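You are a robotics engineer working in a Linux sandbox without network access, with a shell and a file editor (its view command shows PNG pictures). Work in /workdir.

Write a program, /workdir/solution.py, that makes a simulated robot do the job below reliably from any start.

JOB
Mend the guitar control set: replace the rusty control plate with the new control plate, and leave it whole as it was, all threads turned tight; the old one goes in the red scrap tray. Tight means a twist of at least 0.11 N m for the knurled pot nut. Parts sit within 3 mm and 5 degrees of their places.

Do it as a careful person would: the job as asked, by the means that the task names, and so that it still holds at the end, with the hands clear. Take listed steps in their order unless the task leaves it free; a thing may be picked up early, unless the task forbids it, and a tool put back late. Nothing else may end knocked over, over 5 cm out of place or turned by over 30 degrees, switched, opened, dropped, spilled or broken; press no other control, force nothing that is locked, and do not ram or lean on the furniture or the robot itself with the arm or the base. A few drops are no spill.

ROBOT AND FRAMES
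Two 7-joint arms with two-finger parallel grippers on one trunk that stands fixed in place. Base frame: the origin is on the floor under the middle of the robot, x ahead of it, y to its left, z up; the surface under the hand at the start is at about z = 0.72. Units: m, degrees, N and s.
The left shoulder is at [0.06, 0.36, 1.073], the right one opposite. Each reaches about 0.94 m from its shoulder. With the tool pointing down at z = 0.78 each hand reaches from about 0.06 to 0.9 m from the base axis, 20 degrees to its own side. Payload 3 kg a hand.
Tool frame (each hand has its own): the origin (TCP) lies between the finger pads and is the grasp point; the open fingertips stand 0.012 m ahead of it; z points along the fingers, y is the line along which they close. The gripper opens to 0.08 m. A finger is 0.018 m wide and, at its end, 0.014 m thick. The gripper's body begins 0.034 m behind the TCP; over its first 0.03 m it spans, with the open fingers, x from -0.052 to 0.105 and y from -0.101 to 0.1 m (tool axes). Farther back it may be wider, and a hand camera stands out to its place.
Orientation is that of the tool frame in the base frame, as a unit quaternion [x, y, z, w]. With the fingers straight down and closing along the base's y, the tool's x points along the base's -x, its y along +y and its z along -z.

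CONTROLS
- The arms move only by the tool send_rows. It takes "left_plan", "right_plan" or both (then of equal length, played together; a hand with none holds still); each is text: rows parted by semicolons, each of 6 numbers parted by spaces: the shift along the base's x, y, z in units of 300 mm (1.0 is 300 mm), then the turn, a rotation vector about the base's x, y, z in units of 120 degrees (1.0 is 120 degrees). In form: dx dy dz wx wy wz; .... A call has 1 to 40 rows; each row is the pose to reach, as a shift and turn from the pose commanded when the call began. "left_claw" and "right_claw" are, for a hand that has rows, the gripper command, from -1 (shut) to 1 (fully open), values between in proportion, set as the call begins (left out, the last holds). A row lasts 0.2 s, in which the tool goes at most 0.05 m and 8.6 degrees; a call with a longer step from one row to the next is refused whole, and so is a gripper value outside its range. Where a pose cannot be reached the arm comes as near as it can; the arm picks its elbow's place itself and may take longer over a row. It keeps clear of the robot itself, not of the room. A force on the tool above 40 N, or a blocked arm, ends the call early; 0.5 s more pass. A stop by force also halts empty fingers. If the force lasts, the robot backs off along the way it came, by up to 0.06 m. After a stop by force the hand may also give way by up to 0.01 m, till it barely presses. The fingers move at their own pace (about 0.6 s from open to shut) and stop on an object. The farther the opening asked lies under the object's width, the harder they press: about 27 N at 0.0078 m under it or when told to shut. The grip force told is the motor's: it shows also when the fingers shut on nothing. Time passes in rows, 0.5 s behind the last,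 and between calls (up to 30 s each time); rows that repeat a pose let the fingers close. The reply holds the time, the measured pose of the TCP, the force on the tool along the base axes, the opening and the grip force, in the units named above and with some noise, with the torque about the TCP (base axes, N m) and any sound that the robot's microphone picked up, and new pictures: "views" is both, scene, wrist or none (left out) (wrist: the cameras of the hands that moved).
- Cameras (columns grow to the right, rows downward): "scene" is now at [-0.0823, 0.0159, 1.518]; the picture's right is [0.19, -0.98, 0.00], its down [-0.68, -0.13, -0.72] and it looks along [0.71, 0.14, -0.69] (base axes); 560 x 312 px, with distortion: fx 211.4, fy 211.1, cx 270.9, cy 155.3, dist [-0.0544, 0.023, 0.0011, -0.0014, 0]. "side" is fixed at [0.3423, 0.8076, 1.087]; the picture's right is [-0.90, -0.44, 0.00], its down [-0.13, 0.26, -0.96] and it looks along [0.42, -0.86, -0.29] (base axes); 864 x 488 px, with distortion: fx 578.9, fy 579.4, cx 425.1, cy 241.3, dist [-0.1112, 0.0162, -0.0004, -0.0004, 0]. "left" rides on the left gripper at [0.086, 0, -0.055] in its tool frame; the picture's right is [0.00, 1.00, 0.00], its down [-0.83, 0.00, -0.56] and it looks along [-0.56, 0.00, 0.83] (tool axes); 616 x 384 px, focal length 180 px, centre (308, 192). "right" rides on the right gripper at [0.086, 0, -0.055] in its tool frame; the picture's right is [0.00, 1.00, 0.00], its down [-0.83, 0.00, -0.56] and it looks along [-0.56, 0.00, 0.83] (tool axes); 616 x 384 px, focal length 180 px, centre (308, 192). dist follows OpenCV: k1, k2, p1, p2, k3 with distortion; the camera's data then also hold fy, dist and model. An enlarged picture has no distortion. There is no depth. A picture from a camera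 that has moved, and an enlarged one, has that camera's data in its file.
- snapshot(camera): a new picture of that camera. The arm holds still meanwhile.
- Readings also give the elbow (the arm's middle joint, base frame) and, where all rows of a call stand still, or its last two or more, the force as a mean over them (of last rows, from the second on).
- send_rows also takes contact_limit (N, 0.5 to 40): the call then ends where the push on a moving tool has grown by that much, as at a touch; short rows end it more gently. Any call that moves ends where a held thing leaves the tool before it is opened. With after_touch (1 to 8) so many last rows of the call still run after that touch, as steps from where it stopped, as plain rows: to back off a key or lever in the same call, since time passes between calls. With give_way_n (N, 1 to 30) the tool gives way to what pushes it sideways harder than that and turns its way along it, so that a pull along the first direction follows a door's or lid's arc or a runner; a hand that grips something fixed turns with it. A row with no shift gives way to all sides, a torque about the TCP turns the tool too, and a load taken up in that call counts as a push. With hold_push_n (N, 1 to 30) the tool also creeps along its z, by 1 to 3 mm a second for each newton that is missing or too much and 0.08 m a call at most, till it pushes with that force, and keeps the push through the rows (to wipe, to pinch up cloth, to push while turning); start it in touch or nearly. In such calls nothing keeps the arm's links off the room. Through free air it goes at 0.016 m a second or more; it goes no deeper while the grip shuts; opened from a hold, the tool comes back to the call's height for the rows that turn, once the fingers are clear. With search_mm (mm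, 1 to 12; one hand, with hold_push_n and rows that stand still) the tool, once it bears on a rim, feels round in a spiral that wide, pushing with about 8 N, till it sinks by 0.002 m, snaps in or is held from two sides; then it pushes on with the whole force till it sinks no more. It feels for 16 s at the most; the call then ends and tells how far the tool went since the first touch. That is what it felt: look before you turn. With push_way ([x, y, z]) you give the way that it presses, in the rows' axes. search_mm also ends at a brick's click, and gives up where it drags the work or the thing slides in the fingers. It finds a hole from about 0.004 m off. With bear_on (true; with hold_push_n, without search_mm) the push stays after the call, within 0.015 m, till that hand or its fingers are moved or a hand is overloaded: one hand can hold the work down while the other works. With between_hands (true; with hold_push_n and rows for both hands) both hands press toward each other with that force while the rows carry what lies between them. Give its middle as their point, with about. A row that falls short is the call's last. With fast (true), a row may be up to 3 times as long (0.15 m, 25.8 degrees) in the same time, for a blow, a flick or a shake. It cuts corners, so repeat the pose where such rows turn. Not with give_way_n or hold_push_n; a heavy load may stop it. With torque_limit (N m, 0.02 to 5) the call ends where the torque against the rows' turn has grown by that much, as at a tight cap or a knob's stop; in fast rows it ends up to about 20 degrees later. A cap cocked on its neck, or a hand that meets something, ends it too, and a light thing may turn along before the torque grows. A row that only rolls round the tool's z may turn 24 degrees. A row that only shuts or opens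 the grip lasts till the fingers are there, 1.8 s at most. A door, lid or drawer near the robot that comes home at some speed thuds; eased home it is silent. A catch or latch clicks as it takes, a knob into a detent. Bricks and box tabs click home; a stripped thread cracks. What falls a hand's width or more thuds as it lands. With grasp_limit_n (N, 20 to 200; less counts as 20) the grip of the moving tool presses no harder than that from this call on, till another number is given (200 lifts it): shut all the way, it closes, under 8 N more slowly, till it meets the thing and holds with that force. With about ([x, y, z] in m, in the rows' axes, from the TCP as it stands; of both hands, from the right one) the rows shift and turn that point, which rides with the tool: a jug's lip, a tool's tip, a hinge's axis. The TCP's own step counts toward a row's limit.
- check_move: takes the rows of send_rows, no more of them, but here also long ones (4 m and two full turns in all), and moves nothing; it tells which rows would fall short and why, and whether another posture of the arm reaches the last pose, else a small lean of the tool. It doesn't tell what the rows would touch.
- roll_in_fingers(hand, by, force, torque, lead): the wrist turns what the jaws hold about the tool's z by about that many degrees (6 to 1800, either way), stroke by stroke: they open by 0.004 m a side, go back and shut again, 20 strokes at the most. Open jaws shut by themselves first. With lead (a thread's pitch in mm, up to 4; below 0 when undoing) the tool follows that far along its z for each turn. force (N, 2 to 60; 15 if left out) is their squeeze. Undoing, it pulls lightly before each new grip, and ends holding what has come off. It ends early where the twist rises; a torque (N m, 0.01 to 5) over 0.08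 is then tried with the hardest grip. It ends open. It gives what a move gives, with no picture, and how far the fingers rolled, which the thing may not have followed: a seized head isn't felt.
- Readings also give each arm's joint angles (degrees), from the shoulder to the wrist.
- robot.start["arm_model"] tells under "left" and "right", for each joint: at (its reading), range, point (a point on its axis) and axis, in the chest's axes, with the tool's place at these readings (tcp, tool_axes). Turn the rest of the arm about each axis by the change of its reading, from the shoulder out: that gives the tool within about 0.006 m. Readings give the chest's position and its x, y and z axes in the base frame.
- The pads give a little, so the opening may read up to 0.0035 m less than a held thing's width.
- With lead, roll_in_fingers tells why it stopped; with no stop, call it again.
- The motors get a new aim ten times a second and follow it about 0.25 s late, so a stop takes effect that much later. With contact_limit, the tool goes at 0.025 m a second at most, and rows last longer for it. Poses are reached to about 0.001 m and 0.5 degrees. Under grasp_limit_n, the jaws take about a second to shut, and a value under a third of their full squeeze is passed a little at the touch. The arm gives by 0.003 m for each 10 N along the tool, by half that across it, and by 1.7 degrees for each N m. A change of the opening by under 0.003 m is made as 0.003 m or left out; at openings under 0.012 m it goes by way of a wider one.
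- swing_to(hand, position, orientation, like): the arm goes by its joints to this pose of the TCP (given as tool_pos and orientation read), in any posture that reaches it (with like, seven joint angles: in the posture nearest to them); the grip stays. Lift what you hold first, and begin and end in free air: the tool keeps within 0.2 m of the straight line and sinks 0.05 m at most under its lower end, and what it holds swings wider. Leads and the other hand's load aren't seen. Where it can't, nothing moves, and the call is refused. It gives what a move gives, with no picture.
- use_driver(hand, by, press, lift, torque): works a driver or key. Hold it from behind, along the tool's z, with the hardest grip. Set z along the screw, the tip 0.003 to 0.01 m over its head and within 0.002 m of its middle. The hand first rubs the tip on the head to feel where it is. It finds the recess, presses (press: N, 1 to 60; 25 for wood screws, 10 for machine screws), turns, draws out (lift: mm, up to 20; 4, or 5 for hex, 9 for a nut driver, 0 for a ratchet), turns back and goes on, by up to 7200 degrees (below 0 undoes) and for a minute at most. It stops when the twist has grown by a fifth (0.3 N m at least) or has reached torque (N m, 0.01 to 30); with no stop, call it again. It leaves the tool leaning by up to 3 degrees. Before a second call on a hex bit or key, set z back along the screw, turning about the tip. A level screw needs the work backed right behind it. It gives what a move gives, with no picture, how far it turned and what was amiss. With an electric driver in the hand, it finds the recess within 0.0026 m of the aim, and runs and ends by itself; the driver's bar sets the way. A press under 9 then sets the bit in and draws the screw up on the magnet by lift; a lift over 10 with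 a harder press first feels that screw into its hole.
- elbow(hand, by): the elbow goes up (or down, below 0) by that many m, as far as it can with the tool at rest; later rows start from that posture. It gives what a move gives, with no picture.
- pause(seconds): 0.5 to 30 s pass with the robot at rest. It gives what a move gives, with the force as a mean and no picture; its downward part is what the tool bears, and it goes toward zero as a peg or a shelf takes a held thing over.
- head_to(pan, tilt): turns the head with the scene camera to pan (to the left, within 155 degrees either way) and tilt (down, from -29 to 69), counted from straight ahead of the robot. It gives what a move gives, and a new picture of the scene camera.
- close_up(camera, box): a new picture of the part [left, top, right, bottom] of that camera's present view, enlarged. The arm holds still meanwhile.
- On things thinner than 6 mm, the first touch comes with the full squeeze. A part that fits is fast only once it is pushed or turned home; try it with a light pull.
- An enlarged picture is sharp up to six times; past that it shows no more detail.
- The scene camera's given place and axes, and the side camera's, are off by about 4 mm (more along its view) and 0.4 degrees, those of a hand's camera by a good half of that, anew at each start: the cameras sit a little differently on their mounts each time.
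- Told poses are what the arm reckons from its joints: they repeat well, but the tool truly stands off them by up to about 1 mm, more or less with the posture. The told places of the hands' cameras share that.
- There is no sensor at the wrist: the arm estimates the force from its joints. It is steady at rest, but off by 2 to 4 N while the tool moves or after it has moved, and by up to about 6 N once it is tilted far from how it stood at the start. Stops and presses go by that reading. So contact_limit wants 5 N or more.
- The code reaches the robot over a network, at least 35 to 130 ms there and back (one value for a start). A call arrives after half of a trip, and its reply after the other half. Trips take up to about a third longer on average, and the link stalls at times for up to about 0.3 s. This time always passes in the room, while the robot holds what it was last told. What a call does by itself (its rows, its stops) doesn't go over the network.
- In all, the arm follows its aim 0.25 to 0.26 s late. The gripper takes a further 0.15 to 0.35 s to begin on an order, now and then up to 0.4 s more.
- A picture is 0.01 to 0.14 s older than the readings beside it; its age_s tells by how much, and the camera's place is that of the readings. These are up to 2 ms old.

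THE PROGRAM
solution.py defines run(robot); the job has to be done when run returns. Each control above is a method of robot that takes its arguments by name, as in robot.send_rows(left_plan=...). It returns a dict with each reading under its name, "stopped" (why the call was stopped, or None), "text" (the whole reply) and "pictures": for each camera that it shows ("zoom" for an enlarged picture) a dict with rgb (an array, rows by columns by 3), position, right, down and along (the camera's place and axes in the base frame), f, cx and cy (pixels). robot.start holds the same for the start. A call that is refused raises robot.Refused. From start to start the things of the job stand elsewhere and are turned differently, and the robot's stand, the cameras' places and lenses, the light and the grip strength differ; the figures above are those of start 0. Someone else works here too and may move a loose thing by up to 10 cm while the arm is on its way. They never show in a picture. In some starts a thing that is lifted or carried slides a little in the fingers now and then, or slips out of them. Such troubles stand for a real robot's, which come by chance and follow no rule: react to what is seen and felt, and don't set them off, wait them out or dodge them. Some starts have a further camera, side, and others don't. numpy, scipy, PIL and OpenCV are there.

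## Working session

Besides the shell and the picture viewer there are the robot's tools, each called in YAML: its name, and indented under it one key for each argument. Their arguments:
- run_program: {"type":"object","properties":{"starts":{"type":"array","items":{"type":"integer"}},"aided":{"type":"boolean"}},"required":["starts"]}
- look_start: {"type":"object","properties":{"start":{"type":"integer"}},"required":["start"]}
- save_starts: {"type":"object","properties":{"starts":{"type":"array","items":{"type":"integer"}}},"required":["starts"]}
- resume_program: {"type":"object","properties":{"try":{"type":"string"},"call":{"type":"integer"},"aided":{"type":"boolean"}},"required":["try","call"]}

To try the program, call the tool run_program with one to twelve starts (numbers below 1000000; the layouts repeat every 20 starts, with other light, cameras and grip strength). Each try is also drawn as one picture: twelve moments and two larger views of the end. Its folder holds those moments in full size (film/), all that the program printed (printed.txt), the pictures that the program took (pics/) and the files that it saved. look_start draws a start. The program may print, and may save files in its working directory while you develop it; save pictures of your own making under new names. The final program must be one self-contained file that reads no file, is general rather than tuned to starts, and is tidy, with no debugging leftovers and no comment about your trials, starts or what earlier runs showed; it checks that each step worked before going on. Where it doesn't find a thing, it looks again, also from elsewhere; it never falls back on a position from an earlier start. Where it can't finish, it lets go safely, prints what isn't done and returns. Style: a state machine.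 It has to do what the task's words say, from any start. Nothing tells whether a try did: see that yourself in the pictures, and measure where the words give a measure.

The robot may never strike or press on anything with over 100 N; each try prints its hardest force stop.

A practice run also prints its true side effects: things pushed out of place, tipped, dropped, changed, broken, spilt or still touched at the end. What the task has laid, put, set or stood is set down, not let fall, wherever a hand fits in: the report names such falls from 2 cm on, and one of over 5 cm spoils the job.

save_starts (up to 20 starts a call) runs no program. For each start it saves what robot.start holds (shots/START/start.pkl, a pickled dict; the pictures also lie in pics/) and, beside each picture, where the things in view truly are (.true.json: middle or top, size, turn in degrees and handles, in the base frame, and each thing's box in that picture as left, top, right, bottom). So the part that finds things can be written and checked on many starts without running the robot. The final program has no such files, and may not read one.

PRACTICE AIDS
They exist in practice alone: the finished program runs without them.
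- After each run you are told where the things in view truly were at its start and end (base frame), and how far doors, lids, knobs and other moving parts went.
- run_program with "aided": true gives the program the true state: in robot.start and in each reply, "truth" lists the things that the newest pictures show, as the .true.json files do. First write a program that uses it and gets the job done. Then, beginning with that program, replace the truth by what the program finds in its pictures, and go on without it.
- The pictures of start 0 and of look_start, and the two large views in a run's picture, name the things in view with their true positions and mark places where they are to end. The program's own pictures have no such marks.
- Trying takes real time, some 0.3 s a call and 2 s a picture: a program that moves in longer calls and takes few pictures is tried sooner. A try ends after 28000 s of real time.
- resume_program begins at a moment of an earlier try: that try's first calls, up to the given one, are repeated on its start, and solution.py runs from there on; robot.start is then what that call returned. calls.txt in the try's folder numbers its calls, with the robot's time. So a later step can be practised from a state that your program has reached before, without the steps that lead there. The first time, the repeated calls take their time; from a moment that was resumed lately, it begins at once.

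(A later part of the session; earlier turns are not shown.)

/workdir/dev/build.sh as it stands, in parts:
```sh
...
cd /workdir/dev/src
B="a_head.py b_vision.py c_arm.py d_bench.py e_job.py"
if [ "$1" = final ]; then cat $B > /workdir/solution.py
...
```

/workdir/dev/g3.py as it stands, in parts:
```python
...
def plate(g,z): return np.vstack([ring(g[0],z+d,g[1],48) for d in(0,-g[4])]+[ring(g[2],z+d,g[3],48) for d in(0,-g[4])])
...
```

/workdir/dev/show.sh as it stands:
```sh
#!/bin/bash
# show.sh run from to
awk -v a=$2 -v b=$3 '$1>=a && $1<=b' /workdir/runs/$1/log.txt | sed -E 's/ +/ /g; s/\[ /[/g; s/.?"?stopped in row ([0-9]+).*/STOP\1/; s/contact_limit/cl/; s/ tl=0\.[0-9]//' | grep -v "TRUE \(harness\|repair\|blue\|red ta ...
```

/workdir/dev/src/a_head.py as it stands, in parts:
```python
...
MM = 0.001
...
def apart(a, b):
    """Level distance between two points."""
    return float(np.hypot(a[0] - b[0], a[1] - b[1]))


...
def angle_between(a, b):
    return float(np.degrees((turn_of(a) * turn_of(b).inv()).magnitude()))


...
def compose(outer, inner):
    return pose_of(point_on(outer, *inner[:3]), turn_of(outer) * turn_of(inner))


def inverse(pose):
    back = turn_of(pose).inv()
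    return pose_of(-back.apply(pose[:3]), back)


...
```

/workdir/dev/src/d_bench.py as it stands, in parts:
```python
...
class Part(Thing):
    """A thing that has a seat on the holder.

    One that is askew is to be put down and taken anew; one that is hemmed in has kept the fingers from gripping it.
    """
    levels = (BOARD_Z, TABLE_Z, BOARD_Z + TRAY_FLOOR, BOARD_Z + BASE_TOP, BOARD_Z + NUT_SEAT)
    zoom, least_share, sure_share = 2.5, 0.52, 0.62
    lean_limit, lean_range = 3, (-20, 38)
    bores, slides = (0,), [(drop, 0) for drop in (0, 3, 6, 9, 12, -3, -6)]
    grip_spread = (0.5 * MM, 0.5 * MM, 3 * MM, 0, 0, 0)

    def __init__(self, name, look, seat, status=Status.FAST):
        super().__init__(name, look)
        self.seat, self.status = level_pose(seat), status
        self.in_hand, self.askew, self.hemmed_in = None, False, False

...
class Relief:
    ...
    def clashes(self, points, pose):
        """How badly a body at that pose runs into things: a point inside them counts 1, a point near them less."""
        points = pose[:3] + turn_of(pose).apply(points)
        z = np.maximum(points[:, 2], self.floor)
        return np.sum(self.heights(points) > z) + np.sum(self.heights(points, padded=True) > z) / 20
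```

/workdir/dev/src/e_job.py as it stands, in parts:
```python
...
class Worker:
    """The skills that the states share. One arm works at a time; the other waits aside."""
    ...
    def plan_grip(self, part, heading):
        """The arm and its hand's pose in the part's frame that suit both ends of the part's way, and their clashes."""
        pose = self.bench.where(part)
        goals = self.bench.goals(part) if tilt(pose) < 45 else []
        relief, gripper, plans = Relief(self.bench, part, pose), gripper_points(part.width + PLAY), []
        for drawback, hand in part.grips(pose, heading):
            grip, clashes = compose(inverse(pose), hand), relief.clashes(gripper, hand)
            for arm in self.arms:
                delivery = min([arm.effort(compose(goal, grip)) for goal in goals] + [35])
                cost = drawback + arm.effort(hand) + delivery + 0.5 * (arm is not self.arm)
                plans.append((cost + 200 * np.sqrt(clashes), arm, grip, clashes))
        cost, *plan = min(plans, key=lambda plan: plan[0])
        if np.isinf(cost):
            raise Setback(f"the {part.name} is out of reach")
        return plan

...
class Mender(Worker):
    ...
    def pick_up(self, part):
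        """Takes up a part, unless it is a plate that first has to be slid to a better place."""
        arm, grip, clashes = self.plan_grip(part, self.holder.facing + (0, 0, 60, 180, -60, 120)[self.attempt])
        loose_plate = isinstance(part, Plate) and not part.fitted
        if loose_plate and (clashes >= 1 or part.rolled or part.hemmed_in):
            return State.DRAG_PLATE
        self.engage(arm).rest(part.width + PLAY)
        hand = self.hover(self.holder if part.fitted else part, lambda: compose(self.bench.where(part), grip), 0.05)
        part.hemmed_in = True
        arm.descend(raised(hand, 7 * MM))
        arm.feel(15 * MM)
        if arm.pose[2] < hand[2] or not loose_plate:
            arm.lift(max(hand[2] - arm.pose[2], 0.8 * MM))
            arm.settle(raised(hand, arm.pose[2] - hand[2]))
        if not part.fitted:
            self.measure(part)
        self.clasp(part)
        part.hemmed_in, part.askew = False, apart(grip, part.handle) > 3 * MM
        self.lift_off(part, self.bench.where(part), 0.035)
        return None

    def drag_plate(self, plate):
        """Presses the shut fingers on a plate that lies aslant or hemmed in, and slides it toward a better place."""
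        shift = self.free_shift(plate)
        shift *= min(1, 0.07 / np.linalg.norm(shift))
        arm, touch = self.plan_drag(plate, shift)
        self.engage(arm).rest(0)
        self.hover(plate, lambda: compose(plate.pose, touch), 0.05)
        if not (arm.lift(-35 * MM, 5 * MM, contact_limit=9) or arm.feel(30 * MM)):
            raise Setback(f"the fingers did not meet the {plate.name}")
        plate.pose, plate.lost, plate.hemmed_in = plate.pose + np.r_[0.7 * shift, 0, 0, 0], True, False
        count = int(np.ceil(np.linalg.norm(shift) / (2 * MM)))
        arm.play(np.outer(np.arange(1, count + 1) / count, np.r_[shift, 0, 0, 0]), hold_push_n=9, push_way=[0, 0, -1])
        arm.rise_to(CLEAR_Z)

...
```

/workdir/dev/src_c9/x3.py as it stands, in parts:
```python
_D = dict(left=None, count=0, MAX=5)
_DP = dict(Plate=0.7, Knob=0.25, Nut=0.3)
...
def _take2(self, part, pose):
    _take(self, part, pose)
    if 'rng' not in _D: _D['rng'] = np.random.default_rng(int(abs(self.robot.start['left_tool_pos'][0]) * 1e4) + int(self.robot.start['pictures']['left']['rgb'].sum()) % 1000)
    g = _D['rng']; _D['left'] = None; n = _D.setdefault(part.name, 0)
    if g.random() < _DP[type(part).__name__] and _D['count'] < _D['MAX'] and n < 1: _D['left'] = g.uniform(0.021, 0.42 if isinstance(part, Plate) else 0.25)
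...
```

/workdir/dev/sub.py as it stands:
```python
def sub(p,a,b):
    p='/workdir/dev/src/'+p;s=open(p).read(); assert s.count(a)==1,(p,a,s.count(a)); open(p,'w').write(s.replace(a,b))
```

```bash
cd /workdir/dev; cat > /tmp/ed.py <<'EOF'
from sub import sub
sub('d_bench.py', "    One that is askew is to be put down and taken anew; one that is hemmed in has kept the fingers from gripping it.\n",
    "    One that is askew is to be put down and taken anew. Its foiled grips have failed where it now lies.\n")
sub('d_bench.py', "self.in_hand, self.askew, self.hemmed_in = None, False, False", "self.in_hand, self.askew, self.foiled = None, False, []")
sub('e_job.py', """            grip, clashes = compose(inverse(pose), hand), relief.clashes(gripper, hand)
""", """            grip, clashes = compose(inverse(pose), hand), relief.clashes(gripper, hand)
            drawback += 200 * sum(apart(hand, tried) < 3 * MM and angle_between(hand, tried) < 12
                                  for tried in part.foiled)
""")
sub('e_job.py', "part.rolled or part.hemmed_in):", "part.rolled or part.foiled):")
sub('e_job.py', "        part.hemmed_in = True\n", "        part.foiled.append(hand)\n")
sub('e_job.py', "part.hemmed_in, part.askew = False, apart", "part.foiled, part.askew = [], apart")
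sub('e_job.py', "plate.pose, plate.lost, plate.hemmed_in = plate.pose + np.r_[0.7 * shift, 0, 0, 0], True, False", "plate.pose, plate.lost, plate.foiled = plate.pose + np.r_[0.7 * shift, 0, 0, 0], True, []")
EOF
PYTHONPATH=. python3 /tmp/ed.py; grep -n hemmed src/[a-e]_*.py; cat > src/x10.py <<'EOF'
_DP.update(Plate=0.1, Knob=0.75, Nut=0.2); _D['MAX'] = 4
def _take9(self, part, pose):
    if _D.get(part.name, 0) and _D.get('n' + part.name, 0) < 1 and isinstance(part, Knob): _D[part.name] = 0; _D['n' + part.name] = 1
    _take2(self, part, pose)
Worker.take = _take9
EOF
./build.sh x3.py x10.py
```

```text
src/e_job.py:459:        """Presses the shut fingers on a plate that lies aslant or hemmed in, and slides it toward a better place."""
1672 /workdir/solution.py
```

run_program:
  starts: [136,137,138,139,140,141,142,143,144,145,146,125]

```text
start 136: the program ran to its end; ended at 1300 s after 766 calls; force stops 0; side effects: none; picture: runs/057_start136/film.png
truly, at the start (base frame, m): new control plate middle [0.545, 0.215, 0.739], turned -90.0 degrees; knurled pot nut middle [0.585, 0.016, 0.775], turned -90.0 degrees; knurled control knob middle [0.585, 0.016, 0.79], turned -90.0 degrees; knurled pot nut middle [0.585, -0.038, 0.775], turned -90.0 degrees; knurled control knob middle [0.585, -0.038, 0.79], turned -90.0 degrees; rusty control plate middle [0.585, 0.02, 0.771], turned -90.0 degrees; scrap tray top [0.595, -0.18, 0.733], turned -90.0 degrees; red scrap tray middle [0.595, -0.18, 0.74], turned -90.0 degrees; repair leaflet middle [0.844, -0.091, 0.853], turned -83.0 degrees; blue flannel middle [0.73, -0.401, 0.737], its own corners [[0.7, -0.328, 0.721], [0.656, -0.429, 0.722], [0.753, -0.497, 0.727], [0.804, -0.321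, 0.723]], 30% lying open; harness holder middle [0.585, 0.02, 0.761], turned -90.0 degrees; repair parts board middle [0.595, 0.02, 0.729], turned -90.0 degrees
truly, at the end (base frame, m): new control plate middle [0.586, 0.015, 0.771], turned -92.0 degrees; knurled pot nut middle [0.586, 0.012, 0.775], turned -107.0 degrees; knurled control knob middle [0.586, 0.012, 0.79], turned -93.0 degrees; knurled pot nut middle [0.584, -0.042, 0.775], turned -173.0 degrees; knurled control knob middle [0.584, -0.042, 0.79], turned -91.0 degrees; rusty control plate middle [0.595, -0.18, 0.734], turned -180.0 degrees; scrap tray top [0.596, -0.18, 0.733], turned -90.0 degrees; blue flannel middle [0.73, -0.401, 0.737], its own corners [[0.7, -0.328, 0.721], [0.656, -0.429, 0.722], [0.753, -0.497, 0.727], [0.804, -0.321, 0.723]], 30% lying open; red scrap tray middle [0.596, -0.18, 0.74], turned -90.0 degrees
DROP 40 park outer knob
DROP 64 park middle knob
DROP 203 park middle nut
! 489 start_nut the middle nut is upside down
DROP 670 fit_knob outer knob
The new plate is on, the nuts are tight, the knobs are fast and the rusty plate is in the tray.
calls 766 t 1299.9 cpu 28

start 137: the program ran to its end; ended at 1118 s after 658 calls; force stops 1, the hardest at 40 N; side effects: none; picture: runs/057_start137/film.png
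truly, at the start (base frame, m): new control plate middle [0.545, 0.215, 0.739], turned -90.0 degrees; knurled pot nut middle [0.585, 0.016, 0.775], turned -90.0 degrees; knurled control knob middle [0.585, 0.016, 0.79], turned -90.0 degrees; knurled pot nut middle [0.585, -0.038, 0.775], turned -90.0 degrees; knurled control knob middle [0.585, -0.038, 0.79], turned -90.0 degrees; rusty control plate middle [0.585, 0.02, 0.771], turned -90.0 degrees; scrap tray top [0.595, -0.18, 0.733], turned -90.0 degrees; red scrap tray middle [0.595, -0.18, 0.74], turned -90.0 degrees; blue flannel middle [0.73, -0.401, 0.737], its own corners [[0.7, -0.328, 0.721], [0.656, -0.429, 0.722], [0.753, -0.497, 0.727], [0.804, -0.321, 0.723]], 30% lying open; repair leaflet middle [0.841, -0.041, 0.853], turned -93.0 degrees; harness holder middle [0.585, 0.02, 0.761], turned -90.0 degrees; repair parts board middle [0.595, 0.02, 0.729], turned -90.0 degrees
truly, at the end (base frame, m): new control plate middle [0.588, 0.018, 0.771], turned -91.0 degrees; knurled pot nut middle [0.588, 0.015, 0.775], turned -48.0 degrees; knurled control knob middle [0.538, 0.035, 0.738], turned -1.0 degrees; knurled pot nut middle [0.587, -0.039, 0.775], turned -119.0 degrees; knurled control knob middle [0.587, -0.039, 0.79], turned -113.0 degrees; rusty control plate middle [0.595, -0.18, 0.734], turned -180.0 degrees; scrap tray top [0.596, -0.18, 0.733], turned -90.0 degrees; blue flannel middle [0.73, -0.401, 0.737], its own corners [[0.7, -0.328, 0.721], [0.656, -0.429, 0.722], [0.753, -0.497, 0.727], [0.804, -0.321, 0.723]], 30% lying open; red scrap tray middle [0.596, -0.18, 0.74], turned -90.0 degrees
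DROP 39 park outer knob
DROP 59 park middle knob
DROP 194 park middle nut
! 251 pick_up the new plate is not in the fingers
! 284 fit_plate the new plate does not pass the shafts
DROP 508 park outer knob
! 587 pick_up the middle knob is not in the fingers
! 609 pick_up the middle knob is not in the fingers
! 624 pick_up the middle knob is not in the fingers
! 633 pick_up the left hand was stopped on its way
! 640 pick_up the left hand was stopped on its way
! 653 pick_up the middle knob is not in the fingers
Stopped: the middle knob is not in the fingers. Not done: middle knob.
calls 658 t 1117.5 cpu 24

start 138: the program ran to its end; ended at 1021 s after 595 calls; force stops 0; side effects: none; picture: runs/057_start138/film.png
truly, at the start (base frame, m): new control plate middle [0.595, 0.165, 0.739], turned -90.0 degrees; knurled pot nut middle [0.635, -0.034, 0.775], turned -90.0 degrees; knurled control knob middle [0.635, -0.034, 0.79], turned -90.0 degrees; knurled pot nut middle [0.635, -0.088, 0.775], turned -90.0 degrees; knurled control knob middle [0.635, -0.088, 0.79], turned -90.0 degrees; rusty control plate middle [0.635, -0.03, 0.771], turned -90.0 degrees; scrap tray top [0.645, -0.23, 0.733], turned -90.0 degrees; red scrap tray middle [0.645, -0.23, 0.74], turned -90.0 degrees; blue flannel middle [0.78, -0.451, 0.737], its own corners [[0.75, -0.378, 0.721], [0.706, -0.479, 0.722], [0.803, -0.547, 0.727], [0.854, -0.371, 0.723]], 30% lying open; harness holder middle [0.635, -0.03, 0.761], turned -90.0 degrees; repair parts board middle [0.645, -0.03, 0.729], turned -90.0 degrees; repair leaflet middle [0.887, -0.136, 0.853], turned -85.0 degrees
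truly, at the end (base frame, m): new control plate middle [0.636, -0.03, 0.771], turned -90.0 degrees; knurled pot nut middle [0.636, -0.034, 0.775], turned 158.0 degrees; knurled control knob middle [0.636, -0.034, 0.79], turned -111.0 degrees; knurled pot nut middle [0.636, -0.088, 0.775], turned -115.0 degrees; knurled control knob middle [0.636, -0.088, 0.79], turned -113.0 degrees; rusty control plate middle [0.645, -0.229, 0.734], turned 180.0 degrees; scrap tray top [0.646, -0.23, 0.733], turned -90.0 degrees; red scrap tray middle [0.646, -0.23, 0.74], turned -90.0 degrees; blue flannel middle [0.78, -0.451, 0.737], its own corners [[0.75, -0.378, 0.721], [0.706, -0.479, 0.722], [0.803, -0.547, 0.727], [0.854, -0.371, 0.723]], 30% lying open
DROP 59 park middle knob
DROP 126 park outer nut
DROP 475 pick_up outer knob
! 477 pick_up the outer knob is not in the fingers
DROP 500 fit_knob outer knob
The new plate is on, the nuts are tight, the knobs are fast and the rusty plate is in the tray.
calls 595 t 1021.3 cpu 21

start 139: the program ran to its end; ended at 954 s after 592 calls; force stops 0; side effects: none; picture: runs/057_start139/film.png
truly, at the start (base frame, m): new control plate middle [0.645, 0.165, 0.739], turned -90.0 degrees; knurled pot nut middle [0.685, -0.034, 0.775], turned -90.0 degrees; knurled control knob middle [0.685, -0.034, 0.79], turned -90.0 degrees; knurled pot nut middle [0.685, -0.088, 0.775], turned -90.0 degrees; knurled control knob middle [0.685, -0.088, 0.79], turned -90.0 degrees; rusty control plate middle [0.685, -0.03, 0.771], turned -90.0 degrees; scrap tray top [0.695, -0.23, 0.733], turned -90.0 degrees; red scrap tray middle [0.695, -0.23, 0.74], turned -90.0 degrees; blue flannel middle [0.83, -0.451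, 0.737], its own corners [[0.8, -0.378, 0.721], [0.756, -0.479, 0.722], [0.853, -0.547, 0.727], [0.904, -0.371, 0.723]], 30% lying open; harness holder middle [0.685, -0.03, 0.761], turned -90.0 degrees; repair parts board middle [0.695, -0.03, 0.729], turned -90.0 degrees
truly, at the end (base frame, m): new control plate middle [0.684, -0.03, 0.771], turned -91.0 degrees; knurled pot nut middle [0.684, -0.034, 0.775], turned -104.0 degrees; knurled control knob middle [0.684, -0.034, 0.79], turned -86.0 degrees; knurled pot nut middle [0.684, -0.088, 0.775], turned 67.0 degrees; knurled control knob middle [0.684, -0.088, 0.79], turned -23.0 degrees; rusty control plate middle [0.695, -0.231, 0.734], turned 180.0 degrees; scrap tray top [0.695, -0.23, 0.733], turned -90.0 degrees; red scrap tray middle [0.695, -0.23, 0.74], turned -90.0 degrees
DROP 44 park outer knob
DROP 62 park middle knob
DROP 282 start_nut outer nut
! 464 pick_up the outer knob is not in the fingers
DROP 491 park outer knob
The new plate is on, the nuts are tight, the knobs are fast and the rusty plate is in the tray.
calls 592 t 953.9 cpu 19

start 140: the program ran to its end; ended at 411 s after 230 calls; force stops 0; side effects: none; picture: runs/057_start140/film.png
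truly, at the start (base frame, m): new control plate middle [0.695, 0.315, 0.739], turned -90.0 degrees; knurled pot nut middle [0.735, 0.116, 0.775], turned -90.0 degrees; knurled control knob middle [0.735, 0.116, 0.79], turned -90.0 degrees; knurled pot nut middle [0.735, 0.062, 0.775], turned -90.0 degrees; knurled control knob middle [0.735, 0.062, 0.79], turned -90.0 degrees; rusty control plate middle [0.735, 0.12, 0.771], turned -90.0 degrees; scrap tray top [0.745, -0.08, 0.733], turned -90.0 degrees; red scrap tray middle [0.745, -0.08, 0.74], turned -90.0 degrees; harness holder middle [0.735, 0.12, 0.761], turned -90.0 degrees; repair parts board middle [0.745, 0.12, 0.729], turned -90.0 degrees; blue flannel middle [0.88, -0.301, 0.737], its own corners [[0.85, -0.228, 0.721], [0.806, -0.329, 0.722], [0.903, -0.397, 0.727], [0.954, -0.221, 0.723]], 30% lying open
truly, at the end (base frame, m): new control plate middle [0.695, 0.315, 0.739], turned -90.0 degrees; knurled pot nut middle [0.575, 0.225, 0.723], turned 112.0 degrees; knurled control knob middle [0.585, 0.159, 0.73], turned -90.0 degrees; knurled pot nut middle [0.613, -0.006, 0.723], turned 112.0 degrees; knurled control knob middle [0.628, 0.077, 0.729], turned -88.0 degrees; rusty control plate middle [0.735, 0.12, 0.771], turned -90.0 degrees; scrap tray top [0.745, -0.08, 0.733], turned -90.0 degrees
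DROP 39 park outer knob
! 218 scrap_plate the scrap tray is out of the left hand's reach
! 220 scrap_plate the scrap tray is out of the left hand's reach
! 221 scrap_plate the scrap tray is out of the left hand's reach
! 222 scrap_plate the scrap tray is out of the left hand's reach
! 223 scrap_plate the scrap tray is out of the left hand's reach
! 224 scrap_plate the scrap tray is out of the left hand's reach
! 225 scrap_plate the scrap tray is out of the left hand's reach
Stopped: the scrap tray is out of the left hand's reach. Not done: rusty plate, new plate, outer nut, middle nut, outer knob, middle knob.
calls 230 t 410.6 cpu 9

start 141: the program ran to its end; ended at 1239 s after 781 calls; force stops 0; side effects: none; picture: runs/057_start141/film.png
truly, at the start (base frame, m): new control plate middle [0.645, 0.115, 0.739], turned -90.0 degrees; knurled pot nut middle [0.685, -0.084, 0.775], turned -90.0 degrees; knurled control knob middle [0.685, -0.084, 0.79], turned -90.0 degrees; knurled pot nut middle [0.685, -0.138, 0.775], turned -90.0 degrees; knurled control knob middle [0.685, -0.138, 0.79], turned -90.0 degrees; rusty control plate middle [0.685, -0.08, 0.771], turned -90.0 degrees; scrap tray top [0.695, -0.28, 0.733], turned -90.0 degrees; red scrap tray middle [0.695, -0.28, 0.74], turned -90.0 degrees; harness holder middle [0.685, -0.08, 0.761], turned -90.0 degrees; repair parts board middle [0.695, -0.08, 0.729], turned -90.0 degrees; blue flannel middle [0.83, -0.501, 0.737], its own corners [[0.8, -0.428, 0.721], [0.756, -0.528, 0.722], [0.853, -0.597, 0.727], [0.904, -0.421, 0.723]], 30% lying open
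truly, at the end (base frame, m): new control plate middle [0.684, -0.079, 0.771], turned -91.0 degrees; knurled pot nut middle [0.684, -0.084, 0.775], turned -24.0 degrees; knurled control knob middle [0.684, -0.084, 0.79], turned -90.0 degrees; knurled pot nut middle [0.683, -0.138, 0.775], turned -149.0 degrees; knurled control knob middle [0.683, -0.138, 0.79], turned -19.0 degrees; rusty control plate middle [0.693, -0.281, 0.734], turned -180.0 degrees; scrap tray top [0.696, -0.28, 0.733], turned -90.0 degrees; red scrap tray middle [0.696, -0.28, 0.74], turned -90.0 degrees
DROP 39 park outer knob
DROP 62 park middle knob
DROP 190 park middle nut
! 386 start_nut the middle nut is upside down
DROP 490 park outer knob
! 550 park the outer knob is not where it was
The new plate is on, the nuts are tight, the knobs are fast and the rusty plate is in the tray.
calls 781 t 1238.7 cpu 30

start 142: the program ran to its end; ended at 1135 s after 679 calls; force stops 0; side effects: none; picture: runs/057_start142/film.png
truly, at the start (base frame, m): new control plate middle [0.545, 0.165, 0.739], turned -90.0 degrees; knurled pot nut middle [0.585, -0.034, 0.775], turned -90.0 degrees; knurled control knob middle [0.585, -0.034, 0.79], turned -90.0 degrees; knurled pot nut middle [0.585, -0.088, 0.775], turned -90.0 degrees; knurled control knob middle [0.585, -0.088, 0.79], turned -90.0 degrees; rusty control plate middle [0.585, -0.03, 0.771], turned -90.0 degrees; scrap tray top [0.595, -0.23, 0.733], turned -90.0 degrees; harness holder middle [0.585, -0.03, 0.761], turned -90.0 degrees; repair parts board middle [0.595, -0.03, 0.729], turned -90.0 degrees; red scrap tray middle [0.595, -0.23, 0.74], turned -90.0 degrees; blue flannel middle [0.73,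 -0.451, 0.737], its own corners [[0.7, -0.378, 0.721], [0.656, -0.478, 0.722], [0.753, -0.547, 0.727], [0.804, -0.371, 0.723]], 30% lying open; repair leaflet middle [0.844, -0.12, 0.853], turned -89.0 degrees
truly, at the end (base frame, m): new control plate middle [0.585, -0.03, 0.771], turned -91.0 degrees; knurled pot nut middle [0.585, -0.034, 0.775], turned -104.0 degrees; knurled control knob middle [0.585, -0.034, 0.79], turned -25.0 degrees; knurled pot nut middle [0.584, -0.088, 0.775], turned -163.0 degrees; knurled control knob middle [0.584, -0.088, 0.79], turned -91.0 degrees; rusty control plate middle [0.593, -0.229, 0.734], turned 180.0 degrees; scrap tray top [0.596, -0.229, 0.733], turned -90.0 degrees; red scrap tray middle [0.596, -0.229, 0.74], turned -90.0 degrees; blue flannel middle [0.73, -0.451, 0.737], its own corners [[0.7, -0.378, 0.721], [0.656, -0.478, 0.722], [0.753, -0.547, 0.727], [0.804, -0.371, 0.723]], 30% lying open
DROP 41 park outer knob
DROP 64 park middle knob
DROP 496 pick_up middle knob
! 498 pick_up the middle knob is not in the fingers
! 517 pick_up the middle knob is not in the fingers
! 590 pick_up the left hand was stopped on its way
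The new plate is on, the nuts are tight, the knobs are fast and the rusty plate is in the tray.
calls 679 t 1134.5 cpu 23

start 143: the program ran to its end; ended at 941 s after 572 calls; force stops 0; side effects: none; picture: runs/057_start143/film.png
truly, at the start (base frame, m): new control plate middle [0.695, 0.165, 0.739], turned -90.0 degrees; knurled pot nut middle [0.735, -0.034, 0.775], turned -90.0 degrees; knurled control knob middle [0.735, -0.034, 0.79], turned -90.0 degrees; knurled pot nut middle [0.735, -0.088, 0.775], turned -90.0 degrees; knurled control knob middle [0.735, -0.088, 0.79], turned -90.0 degrees; rusty control plate middle [0.735, -0.03, 0.771], turned -90.0 degrees; scrap tray top [0.745, -0.23, 0.733], turned -90.0 degrees; red scrap tray middle [0.745, -0.23, 0.74], turned -90.0 degrees; harness holder middle [0.735, -0.03, 0.761], turned -90.0 degrees; repair parts board middle [0.745, -0.03, 0.729], turned -90.0 degrees; blue flannel middle [0.88, -0.451, 0.737], its own corners [[0.85, -0.378, 0.721], [0.806, -0.479, 0.722], [0.903, -0.547, 0.727], [0.954, -0.371, 0.723]], 30% lying open
truly, at the end (base frame, m): new control plate middle [0.735, -0.03, 0.771], turned -91.0 degrees; knurled pot nut middle [0.735, -0.034, 0.775], turned -76.0 degrees; knurled control knob middle [0.735, -0.034, 0.79], turned -91.0 degrees; knurled pot nut middle [0.735, -0.088, 0.775], turned -120.0 degrees; knurled control knob middle [0.735, -0.088, 0.79], turned -92.0 degrees; rusty control plate middle [0.742, -0.23, 0.734], turned -180.0 degrees; scrap tray top [0.745, -0.23, 0.733], turned -90.0 degrees
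DROP 42 park outer knob
DROP 67 park middle knob
DROP 198 park middle nut
DROP 524 fit_knob outer knob
The new plate is on, the nuts are tight, the knobs are fast and the rusty plate is in the tray.
calls 572 t 940.9 cpu 20

start 144: the program ran to its end; ended at 925 s after 564 calls; force stops 1, the hardest at 40 N; side effects: none; picture: runs/057_start144/film.png
truly, at the start (base frame, m): new control plate middle [0.545, 0.265, 0.739], turned -90.0 degrees; knurled pot nut middle [0.585, 0.066, 0.775], turned -90.0 degrees; knurled control knob middle [0.585, 0.066, 0.79], turned -90.0 degrees; knurled pot nut middle [0.585, 0.012, 0.775], turned -90.0 degrees; knurled control knob middle [0.585, 0.012, 0.79], turned -90.0 degrees; rusty control plate middle [0.585, 0.07, 0.771], turned -90.0 degrees; scrap tray top [0.595, -0.13, 0.733], turned -90.0 degrees; red scrap tray middle [0.595, -0.13, 0.74], turned -90.0 degrees; blue flannel middle [0.73, -0.351, 0.737], its own corners [[0.7, -0.278, 0.721], [0.656, -0.379, 0.722], [0.753, -0.447, 0.727], [0.804, -0.271, 0.723]], 30% lying open; repair leaflet middle [0.818, 0.002, 0.853], turned -90.0 degrees; harness holder middle [0.585, 0.07, 0.761], turned -90.0 degrees; repair parts board middle [0.595, 0.07, 0.729], turned -90.0 degrees
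truly, at the end (base frame, m): new control plate middle [0.584, 0.071, 0.771], turned -91.0 degrees; knurled pot nut middle [0.584, 0.067, 0.775], turned 130.0 degrees; knurled control knob middle [0.584, 0.067, 0.79], turned -65.0 degrees; knurled pot nut middle [0.583, 0.013, 0.775], turned 130.0 degrees; knurled control knob middle [0.583, 0.013, 0.79], turned -89.0 degrees; rusty control plate middle [0.598, -0.131, 0.734], turned -180.0 degrees; scrap tray top [0.595, -0.13, 0.733], turned -90.0 degrees; blue flannel middle [0.73, -0.351, 0.737], its own corners [[0.7, -0.278, 0.721], [0.656, -0.379, 0.722], [0.753, -0.447, 0.727], [0.804, -0.271, 0.723]], 30% lying open
DROP 40 park outer knob
DROP 519 fit_knob middle knob
The new plate is on, the nuts are tight, the knobs are fast and the rusty plate is in the tray.
calls 564 t 925.4 cpu 17

start 145: the program ran to its end; ended at 1050 s after 678 calls; force stops 0; side effects: none; picture: runs/057_start145/film.png
truly, at the start (base frame, m): new control plate middle [0.545, 0.215, 0.739], turned -90.0 degrees; knurled pot nut middle [0.585, 0.016, 0.775], turned -90.0 degrees; knurled control knob middle [0.585, 0.016, 0.79], turned -90.0 degrees; knurled pot nut middle [0.585, -0.038, 0.775], turned -90.0 degrees; knurled control knob middle [0.585, -0.038, 0.79], turned -90.0 degrees; rusty control plate middle [0.585, 0.02, 0.771], turned -90.0 degrees; scrap tray top [0.595, -0.18, 0.733], turned -90.0 degrees; red scrap tray middle [0.595, -0.18, 0.74], turned -90.0 degrees; harness holder middle [0.585, 0.02, 0.761], turned -90.0 degrees; repair parts board middle [0.595, 0.02, 0.729], turned -90.0 degrees
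truly, at the end (base frame, m): new control plate middle [0.583, 0.018, 0.771], turned -92.0 degrees; knurled pot nut middle [0.583, 0.015, 0.775], turned -50.0 degrees; knurled control knob middle [0.583, 0.015, 0.79], turned -88.0 degrees; knurled pot nut middle [0.581, -0.039, 0.775], turned -108.0 degrees; knurled control knob middle [0.581, -0.039, 0.79], turned -93.0 degrees; rusty control plate middle [0.595, -0.18, 0.734], turned 180.0 degrees; scrap tray top [0.595, -0.18, 0.733], turned -90.0 degrees; blue flannel middle [0.73, -0.401, 0.737], its own corners [[0.7, -0.328, 0.721], [0.656, -0.429, 0.722], [0.753, -0.497, 0.727], [0.804, -0.321, 0.723]], 30% lying open; red scrap tray middle [0.595, -0.18, 0.74], turned -90.0 degrees
DROP 60 park middle knob
! 365 pick_up the middle nut is not where it was
DROP 576 fit_knob outer knob
DROP 602 fit_knob outer knob
The new plate is on, the nuts are tight, the knobs are fast and the rusty plate is in the tray.
calls 678 t 1050.4 cpu 21

start 146: the program ran to its end; ended at 1271 s after 789 calls; force stops 0; side effects: none; picture: runs/057_start146/film.png
truly, at the start (base frame, m): new control plate middle [0.695, 0.215, 0.739], turned -90.0 degrees; knurled pot nut middle [0.735, 0.016, 0.775], turned -90.0 degrees; knurled control knob middle [0.735, 0.016, 0.79], turned -90.0 degrees; knurled pot nut middle [0.735, -0.038, 0.775], turned -90.0 degrees; knurled control knob middle [0.735, -0.038, 0.79], turned -90.0 degrees; rusty control plate middle [0.735, 0.02, 0.771], turned -90.0 degrees; scrap tray top [0.745, -0.18, 0.733], turned -90.0 degrees; red scrap tray middle [0.745, -0.18, 0.74], turned -90.0 degrees; harness holder middle [0.735, 0.02, 0.761], turned -90.0 degrees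; repair parts board middle [0.745, 0.02, 0.729], turned -90.0 degrees
truly, at the end (base frame, m): new control plate middle [0.733, 0.018, 0.771], turned -90.0 degrees; knurled pot nut middle [0.734, 0.015, 0.775], turned -3.0 degrees; knurled control knob middle [0.734, 0.015, 0.79], turned 67.0 degrees; knurled pot nut middle [0.733, -0.039, 0.775], turned 48.0 degrees; knurled control knob middle [0.733, -0.039, 0.79], turned -70.0 degrees; rusty control plate middle [0.742, -0.18, 0.734], turned 180.0 degrees; scrap tray top [0.746, -0.18, 0.733], turned -90.0 degrees
DROP 42 park outer knob
DROP 59 park middle knob
! 308 start_nut the outer nut is upside down
! 355 start_nut the outer nut is upside down
DROP 621 fit_knob outer knob
DROP 701 fit_knob middle knob
The new plate is on, the nuts are tight, the knobs are fast and the rusty plate is in the tray.
calls 789 t 1270.7 cpu 29

start 125: the program ran to its end; ended at 1012 s after 621 calls; force stops 0; side effects: none; picture: runs/057_start125/film.png
truly, at the start (base frame, m): new control plate middle [0.545, 0.215, 0.739], turned -90.0 degrees; knurled pot nut middle [0.585, 0.016, 0.775], turned -90.0 degrees; knurled control knob middle [0.585, 0.016, 0.79], turned -90.0 degrees; knurled pot nut middle [0.585, -0.038, 0.775], turned -90.0 degrees; knurled control knob middle [0.585, -0.038, 0.79], turned -90.0 degrees; rusty control plate middle [0.585, 0.02, 0.771], turned -90.0 degrees; scrap tray top [0.595, -0.18, 0.733], turned -90.0 degrees; red scrap tray middle [0.595, -0.18, 0.74], turned -90.0 degrees; blue flannel middle [0.73, -0.401, 0.737], its own corners [[0.7, -0.328, 0.721], [0.656, -0.429, 0.722], [0.753, -0.497, 0.727], [0.804, -0.321, 0.723]], 30% lying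 open; harness holder middle [0.585, 0.02, 0.761], turned -90.0 degrees; repair parts board middle [0.595, 0.02, 0.729], turned -90.0 degrees; repair leaflet middle [0.834, 0.041, 0.853], turned -90.0 degrees
truly, at the end (base frame, m): new control plate middle [0.584, 0.018, 0.771], turned -90.0 degrees; knurled pot nut middle [0.585, 0.015, 0.775], turned -153.0 degrees; knurled control knob middle [0.585, 0.015, 0.79], turned -89.0 degrees; knurled pot nut middle [0.584, -0.039, 0.775], turned -119.0 degrees; knurled control knob middle [0.584, -0.039, 0.79], turned -88.0 degrees; rusty control plate middle [0.594, -0.18, 0.734], turned 180.0 degrees; scrap tray top [0.595, -0.18, 0.733], turned -90.0 degrees; blue flannel middle [0.73, -0.401, 0.737], its own corners [[0.7, -0.328, 0.721], [0.656, -0.429, 0.722], [0.753, -0.497, 0.727], [0.804, -0.321, 0.723]], 30% lying open; red scrap tray middle [0.595, -0.18, 0.74], turned -90.0 degrees
DROP 54 park outer knob
DROP 75 park middle knob
! 386 pick_up the middle nut is not in the fingers
! 392 pick_up the middle nut is not where it was
DROP 508 park outer knob
DROP 578 fit_knob middle knob
The new plate is on, the nuts are tight, the knobs are fast and the rusty plate is in the tray.
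calls 621 t 1011.9 cpu 23
```

```bash
cd /workdir/dev; ./show.sh 057_start140 0 40 170 | grep -E "fit|==|!!|cand"; ./show.sh 057_start140 196 232 190 | grep -vE "\[0. 0. 0. 0. 0. 0.\] ->" | head -40
```

```text
 0 0.0 == survey 
 2 0.0 cand [1, 2] ['0.79 [732.5 120. 729. -90. ]', '0.54 [732.5 155. 729. -90. ]', '0.53 [732.5 85. 729. -90. ]']
 6 10.7 fit HOLDER [6] q=0.81 [736.6 119.6 729. 0. 0. -90.3] d [4.1 -0.4 0. 0. 0. -0.3] 
 16 25.6 fit HOLDER [8, 10, 12, 14, 16] q=0.87 [735.1 119.6 729. 0. 0. -90.3] d [-1.5 0. 0. 0. 0. -0. ] [1.8 0. -1.5 -0.1 0.2 -0. ]
 16 25.6 fit HOLDER [8, 10, 12, 14, 16] q=0.89 [735.1 119.6 729. 0. 0. -90.3] d [0. 0. 0. 0. 0. 0.] [1.8 -0. -1.6 -0.1 0.2 -0. ]
 16 25.6 fit HOLDER [8, 10, 12, 14, 16] q=0.90 [735.1 119.6 729. 0. 0. -90.3] d [0. 0. 0. 0. 0. -0.] [1.8 -0. -1.6 -0.1 0.2 -0. ]
 16 25.6 fit HOLDER [8, 10, 12, 14, 16] q=0.41 [735. 119.9 729. 0. 0. 89.8] d [-1.5 0.3 0. 0. 0. 0.1] [-1.6 -0.4 -3.6 -0.2 1.2 -0. ]
 16 25.6 fit HOLDER [8, 10, 12, 14, 16] q=0.47 [734.9 119.9 729. 0. 0. 89.7] d [-0.2 -0.1 0. 0. 0. -0.1] [-1.7 -0.2 -3.2 -0.1 1.3 -0.1]
 16 25.6 fit HOLDER [8, 10, 12, 14, 16] q=0.47 [734.8 119.9 729. 0. 0. 89.7] d [-0. 0. 0. 0. 0. 0.] [-2. -0.2 -3.2 -0.1 1.4 -0.1]
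 16 25.6 == find scrap tray
 19 34.2 cand [19] ['1.05 [740.1 -77.9 729. 0. ]', '0.65 [775.1 -77.9 729. 0. ]', '0.57 [702.6 -77.9 729. 0. ]']
 23 40.9 fit TRAY [21, 23] q=0.63 [740.5 -81. 729. 0. 0. -0.4] d [0.3 -3.1 0. 0. 0. -0.4] 
 23 40.9 == find new plate
 25 44.6 cand [25] ['0.77 [697.1 321.6 729. -90. ]', '0.58 [697.1 349.6 729. -90. ]', '0.47 [697.1 289.6 729. 90. ]']
 29 51.9 fit PLATE [27, 29] q=0.95 [695.1 315.1 737.4 -1.1 0. -90.3] d [-2.1 -6.5 8.4 -1.1 0. -0.3] 
 29 51.9 == pull_knob outer knob
 34 59.1 fit HOLDER [34] q=0.98 [735.4 119.7 729. 0. 0. -90.4] d [0.3 0.1 0. 0. 0. -0.1] 
 37 65.6 == park outer knob
 196 350.9 l 3 [0.2 -0. -1.3 -0.1 0.1 0.6] -> [734.4 116.9 784.5] h=-208.4 w=24.3 g=0.1 F=[-0.7, -1.2, 1.1] Mz=0.07 
 197 352.1 l 3 [-0.1 -0.7 0.8 -0.1 0.1 -0.5] -> [734.3 115.7 785. ] h=-209.0 w=24.3 g=0.1 F=[-0.4, -1.8, -0.1] Mz=0.04 
 198 354.0 l 1 [0. 0. 0. 0. 0. 0.] o=0 {'grasp_limit_n': 32} -> [734.3 115.9 785. ] h=-208.9 w=14.3 g=25.8 F=[-0.4, -1.4, -0.6] Mz=0.03 
 199 357.1 l 12 [0. 0. 0.6 0. 0. 270. ] -> [734.8 116. 785.9] h=61.2 w=14.3 g=26.4 F=[-0.9, -1.7, 0.6] Mz=0.08 
 200 357.9 l 1 [0. 0. 2. 0. 0. 0.] -> [734.8 116.3 787.6] h=61.1 w=14.3 g=26.2 F=[-1.3, -1.8, -0.6] Mz=0.05 
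 201 359.7 l 6 [0. 0. 21. 0. 0. 0.] {'cl': 20} -> [734.9 116.3 808.9] h=61.1 w=14.3 g=26.3 F=[-1.4, 0.4, 0.0] Mz=-0.04 
 201 359.7 == park middle nut
 201 359.7 - free_spot middle nut
 202 361.0 l 3 [0. 0. 17.1 -0. -0. 0. ] -> [734.6 115.6 825.8] h=61.1 w=14.3 g=26.2 F=[-0.5, 0.1, 0.2] Mz=0.04 
 203 363.6 l 10 [-159.8 109. 0.2 -0.4 -0.2 -61.8] -> [574.8 224.9 826.1] h=-0.5 w=14.3 g=26.1 F=[-1.6, -0.9, 0.8] Mz=0.03 
 204 366.9 l 5 [-0. -0.3 -57.5 0. 0.1 -0.3] {'cl': 12} -> [574.6 225. 768.4] h=-0.9 w=14.3 g=25.8 F=[-1.4, 0.1, 0.4] Mz=0.23 
 205 368.7 l 6 [0. 0. -26. 0. 0. 0.] {'cl': 9} -> [575.2 224.6 742.7] h=-1.0 w=14.3 g=26.0 F=[-1.6, -1.0, 0.8] Mz=0.19 
 206 372.1 l 32 [0. 0. -32. 0. 0. 0.] {'cl': 5} -> [574.9 224.8 732.3] h=-0.9 w=14.3 g=26.0 F=[-0.9, 0.6, 0.8] Mz=0.12 STOP14
 207 373.1 l 1 [0. 0. 0. 0. 0. 0.] o=24 -> [574.9 224.8 732.2] h=-0.9 w=24.3 g=0.0 F=[-1.0, 0.6, 0.6] Mz=0.11 
 208 374.7 l 5 [0. 0. 40. -0. -0. 0.] -> [574.9 224.7 771.8] h=-0.9 w=24.3 g=0.1 F=[-0.9, -0.6, 1.0] Mz=-0.01 
 209 374.7 fit NUT [209] q=0.93 [574.5 225.1 720. 0. 0. -151.6] d [-0.1 -0. -9. 0. 0. 1.1] 
 209 374.7 == pick_up rusty plate
 210 376.3 l 1 [0. 0. 0. 0. 0. 0.] o=43 -> [574.9 224.6 771.7] h=-0.9 w=43.3 g=0.1 F=[-0.9, -0.5, 1.0] Mz=-0.02 
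 211 377.9 l 5 [0. 0. 54.3 -0. -0. 0. ] -> [574.6 224.7 826.3] h=-0.9 w=43.3 g=0.1 F=[-1.7, -0.7, 0.6] Mz=0.03 
 212 381.3 l 14 [159.7 -108.5 1.3 4.8 4.6 -89.7] -> [734.4 116.2 827.4] h=-90.6 tl=6.1 w=43.3 g=0.1 F=[-1.7, -0.7, 1.0] Mz=0.14 
 213 381.3 fit HOLDER [213] q=0.91 [734.4 120.2 729. 0. 0. -90.8] d [0. 0. 0. 0. 0. -0.] 
 214 384.4 l 11 [-0. 0. -42.8 -0.1 0.2 -0.1] {'cl': 9} -> [734.2 116.5 785. ] h=-90.7 tl=6.1 w=43.3 g=0.0 F=[-1.6, 0.0, 1.0] Mz=0.12 
 215 388.0 l 15 [0. 0. -15. 0. 0. 0.] {'cl': 5} -> [734.9 116.2 769.7] h=-90.7 tl=6.1 w=43.3 g=0.0 F=[-1.4, -1.3, 1.1] Mz=0.07 
 216 389.0 l 2 [0. 0. 7.9 0. 0. 0. ] -> [734.7 116.3 778. ] h=-90.7 tl=6.1 w=43.3 g=0.0 F=[-2.0, -1.2, 0.4] Mz=-0.06 
 217 390.8 l 1 [0. 0. 0. 0. 0. 0.] o=0 {'grasp_limit_n': 200} -> [734.8 116.3 778. ] h=-91.0 tl=6.1 w=32.7 g=42.7 F=[-1.4, -0.9, -0.1] Mz=-0.05 
 218 393.2 l 9 [0. 0. 35. 0. 0. 0.] {'cl': 20} -> [734.3 116.3 812.8] h=-91.0 tl=6.1 w=32.7 g=43.0 F=[-2.4, -1.0, -0.5] Mz=0.01 
 218 393.2 == scrap_plate rusty plate
 218 393.2 !! SETBACK scrap_plate the scrap tray is out of the left hand's reach
 218 393.2 == recover rusty plate
 220 395.4 l 4 [0. 0. 13.2 0. 0. 0. ] {'cl': 20} -> [734.6 116.4 826. ] h=-91.0 tl=6.1 w=32.7 g=43.2 F=[-1.5, -0.8, -1.1] Mz=-0.03 
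 220 395.4 == scrap_plate rusty plate
 220 395.4 !! SETBACK scrap_plate the scrap tray is out of the left hand's reach
 220 395.4 == recover rusty plate
 221 396.3 == scrap_plate rusty plate
 221 396.3 !! SETBACK scrap_plate the scrap tray is out of the left hand's reach
 221 396.3 == recover rusty plate
 222 397.1 == scrap_plate rusty plate
 222 397.1 !! SETBACK scrap_plate the scrap tray is out of the left hand's reach
 222 397.1 == recover rusty plate
 223 397.9 == scrap_plate rusty plate
```

```bash
cd /workdir/dev; ./show.sh 057_start146 84 362 170 | grep -E "fit (NUT)|==|!!|DROP"; ./show.sh 057_start146 292 310 190 | grep -E " [lr] "
```

```text
 124 198.8 == park outer nut
 126 205.0 !! SETBACK park the right hand was stopped on its way
 126 205.0 == recover outer nut
 128 206.9 == find outer nut
 134 214.1 fit NUT [132, 134] q=0.91 [621.3 -92.7 720. 0. 0. 1.9] d [3.8 -0.1 -9. 0. 0. 1.9] 
 134 214.1 == undo_nut middle nut
 193 313.6 == park middle nut
 202 333.6 fit NUT [202] q=0.95 [584. 93.7 720. 0. 0. 49.7] d [-0.4 -0.2 -9. 0. 0. -1.4] 
 202 333.6 == pick_up rusty plate
 212 352.6 == scrap_plate rusty plate
 223 370.7 == check_tray rusty plate
 225 372.4 == pick_up new plate
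 251 416.7 == fit_plate new plate
 269 442.5 == pick_up outer nut
 275 455.4 fit NUT [275] q=0.97 [620.8 -92.4 720. 0. 0. 1.9] d [-0.5 0.3 0. 0. 0. -0. ] 
 283 466.5 fit NUT [283] q=0.83 [621. -92.5 720. 0. 0. 1.6] d [0.2 -0.1 0. 0. 0. -0.3] 
 285 470.4 == start_nut outer nut
 289 473.9 fit NUT [289] q=0.90 [733.7 -38.9 812.8 0.3 -0.2 1.6] d [0.1 0. 0.2 0. 0. 0. ] 
 301 497.2 fit NUT [301] q=0.48 [732.9 -38.4 772. 0. 0. -90.5] d [0. 0. 0. 0. 0. 0.] 
 308 505.6 !! SETBACK start_nut the outer nut is upside down
 308 505.6 == recover outer nut
 310 508.9 == park outer nut
 313 514.2 !! SETBACK park the right hand was stopped on its way
 313 514.2 == recover outer nut
 315 515.9 == find outer nut
 321 522.4 fit NUT [319, 321] q=0.78 [528.1 -70.1 720. 0. 0. -0.1] d [5.5 0.2 -9. 0. 0. -0.1] 
 321 522.4 == pick_up outer nut
 325 530.8 fit NUT [325] q=0.98 [528.1 -70.2 720. 0. 0. 0.5] d [-0. -0.2 0. 0. 0. 0.5] 
 331 539.2 fit NUT [331] q=0.79 [527.9 -70.4 720. 0. 0. 3.5] d [-0.1 -0.1 0. 0. 0. 3.1] 
 333 542.9 == start_nut outer nut
 337 547.2 fit NUT [337] q=0.88 [732.8 -38.7 812.2 -0.8 0.3 2.5] d [0.1 0.2 -0.3 0. 0. 0. ] 
 349 570.9 fit NUT [349] q=0.52 [732.7 -38.3 772. 0. 0. -90.6] d [0. 0. 0. 0. 0. 0.] 
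 355 578.4 !! SETBACK start_nut the outer nut is upside down
 355 578.4 == recover outer nut
 357 581.7 == find holder
 361 586.6 == park outer nut
 292 483.5 r 6 [-0.2 0. -17.8 -0.6 -0.1 0.3] {'cl': 9} -> [733.1 -38.4 798. ] h=214.7 w=14.0 g=30.1 F=[0.8, -0.7, 1.1] Mz=0.03 
 293 487.4 r 18 [0. 0. -18. 0. 0. 0.] {'cl': 6} -> [733.5 -38.4 785.6] h=214.7 w=14.0 g=30.5 F=[-0.2, -1.3, 0.8] Mz=0.19 STOP17
 294 488.2 r 1 [0. 0. -1. 0. 0. 0.] -> [733.6 -38.3 785.6] h=214.8 w=14.0 g=30.0 F=[-0.6, -1.4, 2.6] Mz=0.18 
 295 491.1 r 12 [0. 0. -0.6 0. 0. -270. ] -> [732.9 -38. 784.8] h=-55.4 w=14.0 g=29.8 F=[0.5, -1.0, 4.5] Mz=-0.01 
 296 492.1 r 1 [0. 0. 0. 0. 0. 0.] o=24 -> [733. -37.8 784.8] h=-55.5 w=23.9 g=0.0 F=[0.9, 0.0, 4.1] Mz=0.0 
 297 493.6 r 5 [0. 0. 41.2 0. -0. 0. ] -> [732.8 -38.4 825.5] h=-55.4 w=23.9 g=0.0 F=[-0.3, 0.8, 1.5] Mz=0.04 
 298 496.0 r 9 [0.2 0.1 0.5 -0.2 0.1 54.6] -> [733. -38.5 826. ] h=-0.5 w=23.9 g=0.1 F=[0.0, -1.2, 2.0] Mz=-0.02 
 299 497.2 r 3 [0. 0.2 -6.5 -0.1 0.2 -0.4] {'cl': 12} -> [733.4 -38.6 819.2] h=-1.0 w=23.9 g=0.1 F=[-0.2, 0.0, 2.8] Mz=0.16 
 302 498.4 r 1 [0. 0. 0. 0. 0. 0.] o=24 -> [733.4 -38.6 819.3] h=-1.0 w=23.9 g=0.1 F=[-0.3, 0.0, 2.7] Mz=0.14 
 304 499.7 r 3 [-0.5 0.1 0. -0.1 0.2 0.5] -> [732.8 -38.4 819.4] h=-0.5 w=23.9 g=0.1 F=[0.3, 0.7, 1.8] Mz=0.09 
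 305 502.0 r 9 [0.1 -0.1 -30.9 0.5 -0.3 -0.1] {'cl': 9} -> [732.6 -38.3 788.7] h=-0.5 w=23.9 g=0.1 F=[0.7, -0.5, -0.3] Mz=0.06 
 306 503.7 r 12 [0. 0. -12. 0. 0. 0.] {'cl': 5} -> [732.6 -38.3 784.7] h=-0.5 w=23.9 g=0.1 F=[-0.4, -0.3, 1.8] Mz=0.14 STOP5
 307 504.4 r 1 [0. 0. 1.5 0. 0. 0. ] -> [732.7 -38.5 786.1] h=-0.5 w=23.9 g=0.1 F=[-0.7, 0.8, 1.4] Mz=0.06 
 308 505.6 r 1 [0. 0. 0. 0. 0. 0.] o=0 {'grasp_limit_n': 200} -> [732.7 -38.6 786.1] h=-0.5 w=14.6 g=30.2 F=[-0.7, 0.7, 1.5] Mz=0.06 
 309 506.3 r 1 [0. 0. 0. 0. 0. 0.] -> [732.7 -38.5 786.1] h=-0.5 w=14.6 g=30.2 F=[-0.7, 0.7, 1.4] Mz=0.05 
 310 508.9 r 10 [0. 0. 39.9 0. 0. 0. ] {'cl': 20} -> [732.7 -38.3 826.2] h=-0.5 w=14.6 g=30.0 F=[0.9, 0.0, 0.2] Mz=-0.09 
```

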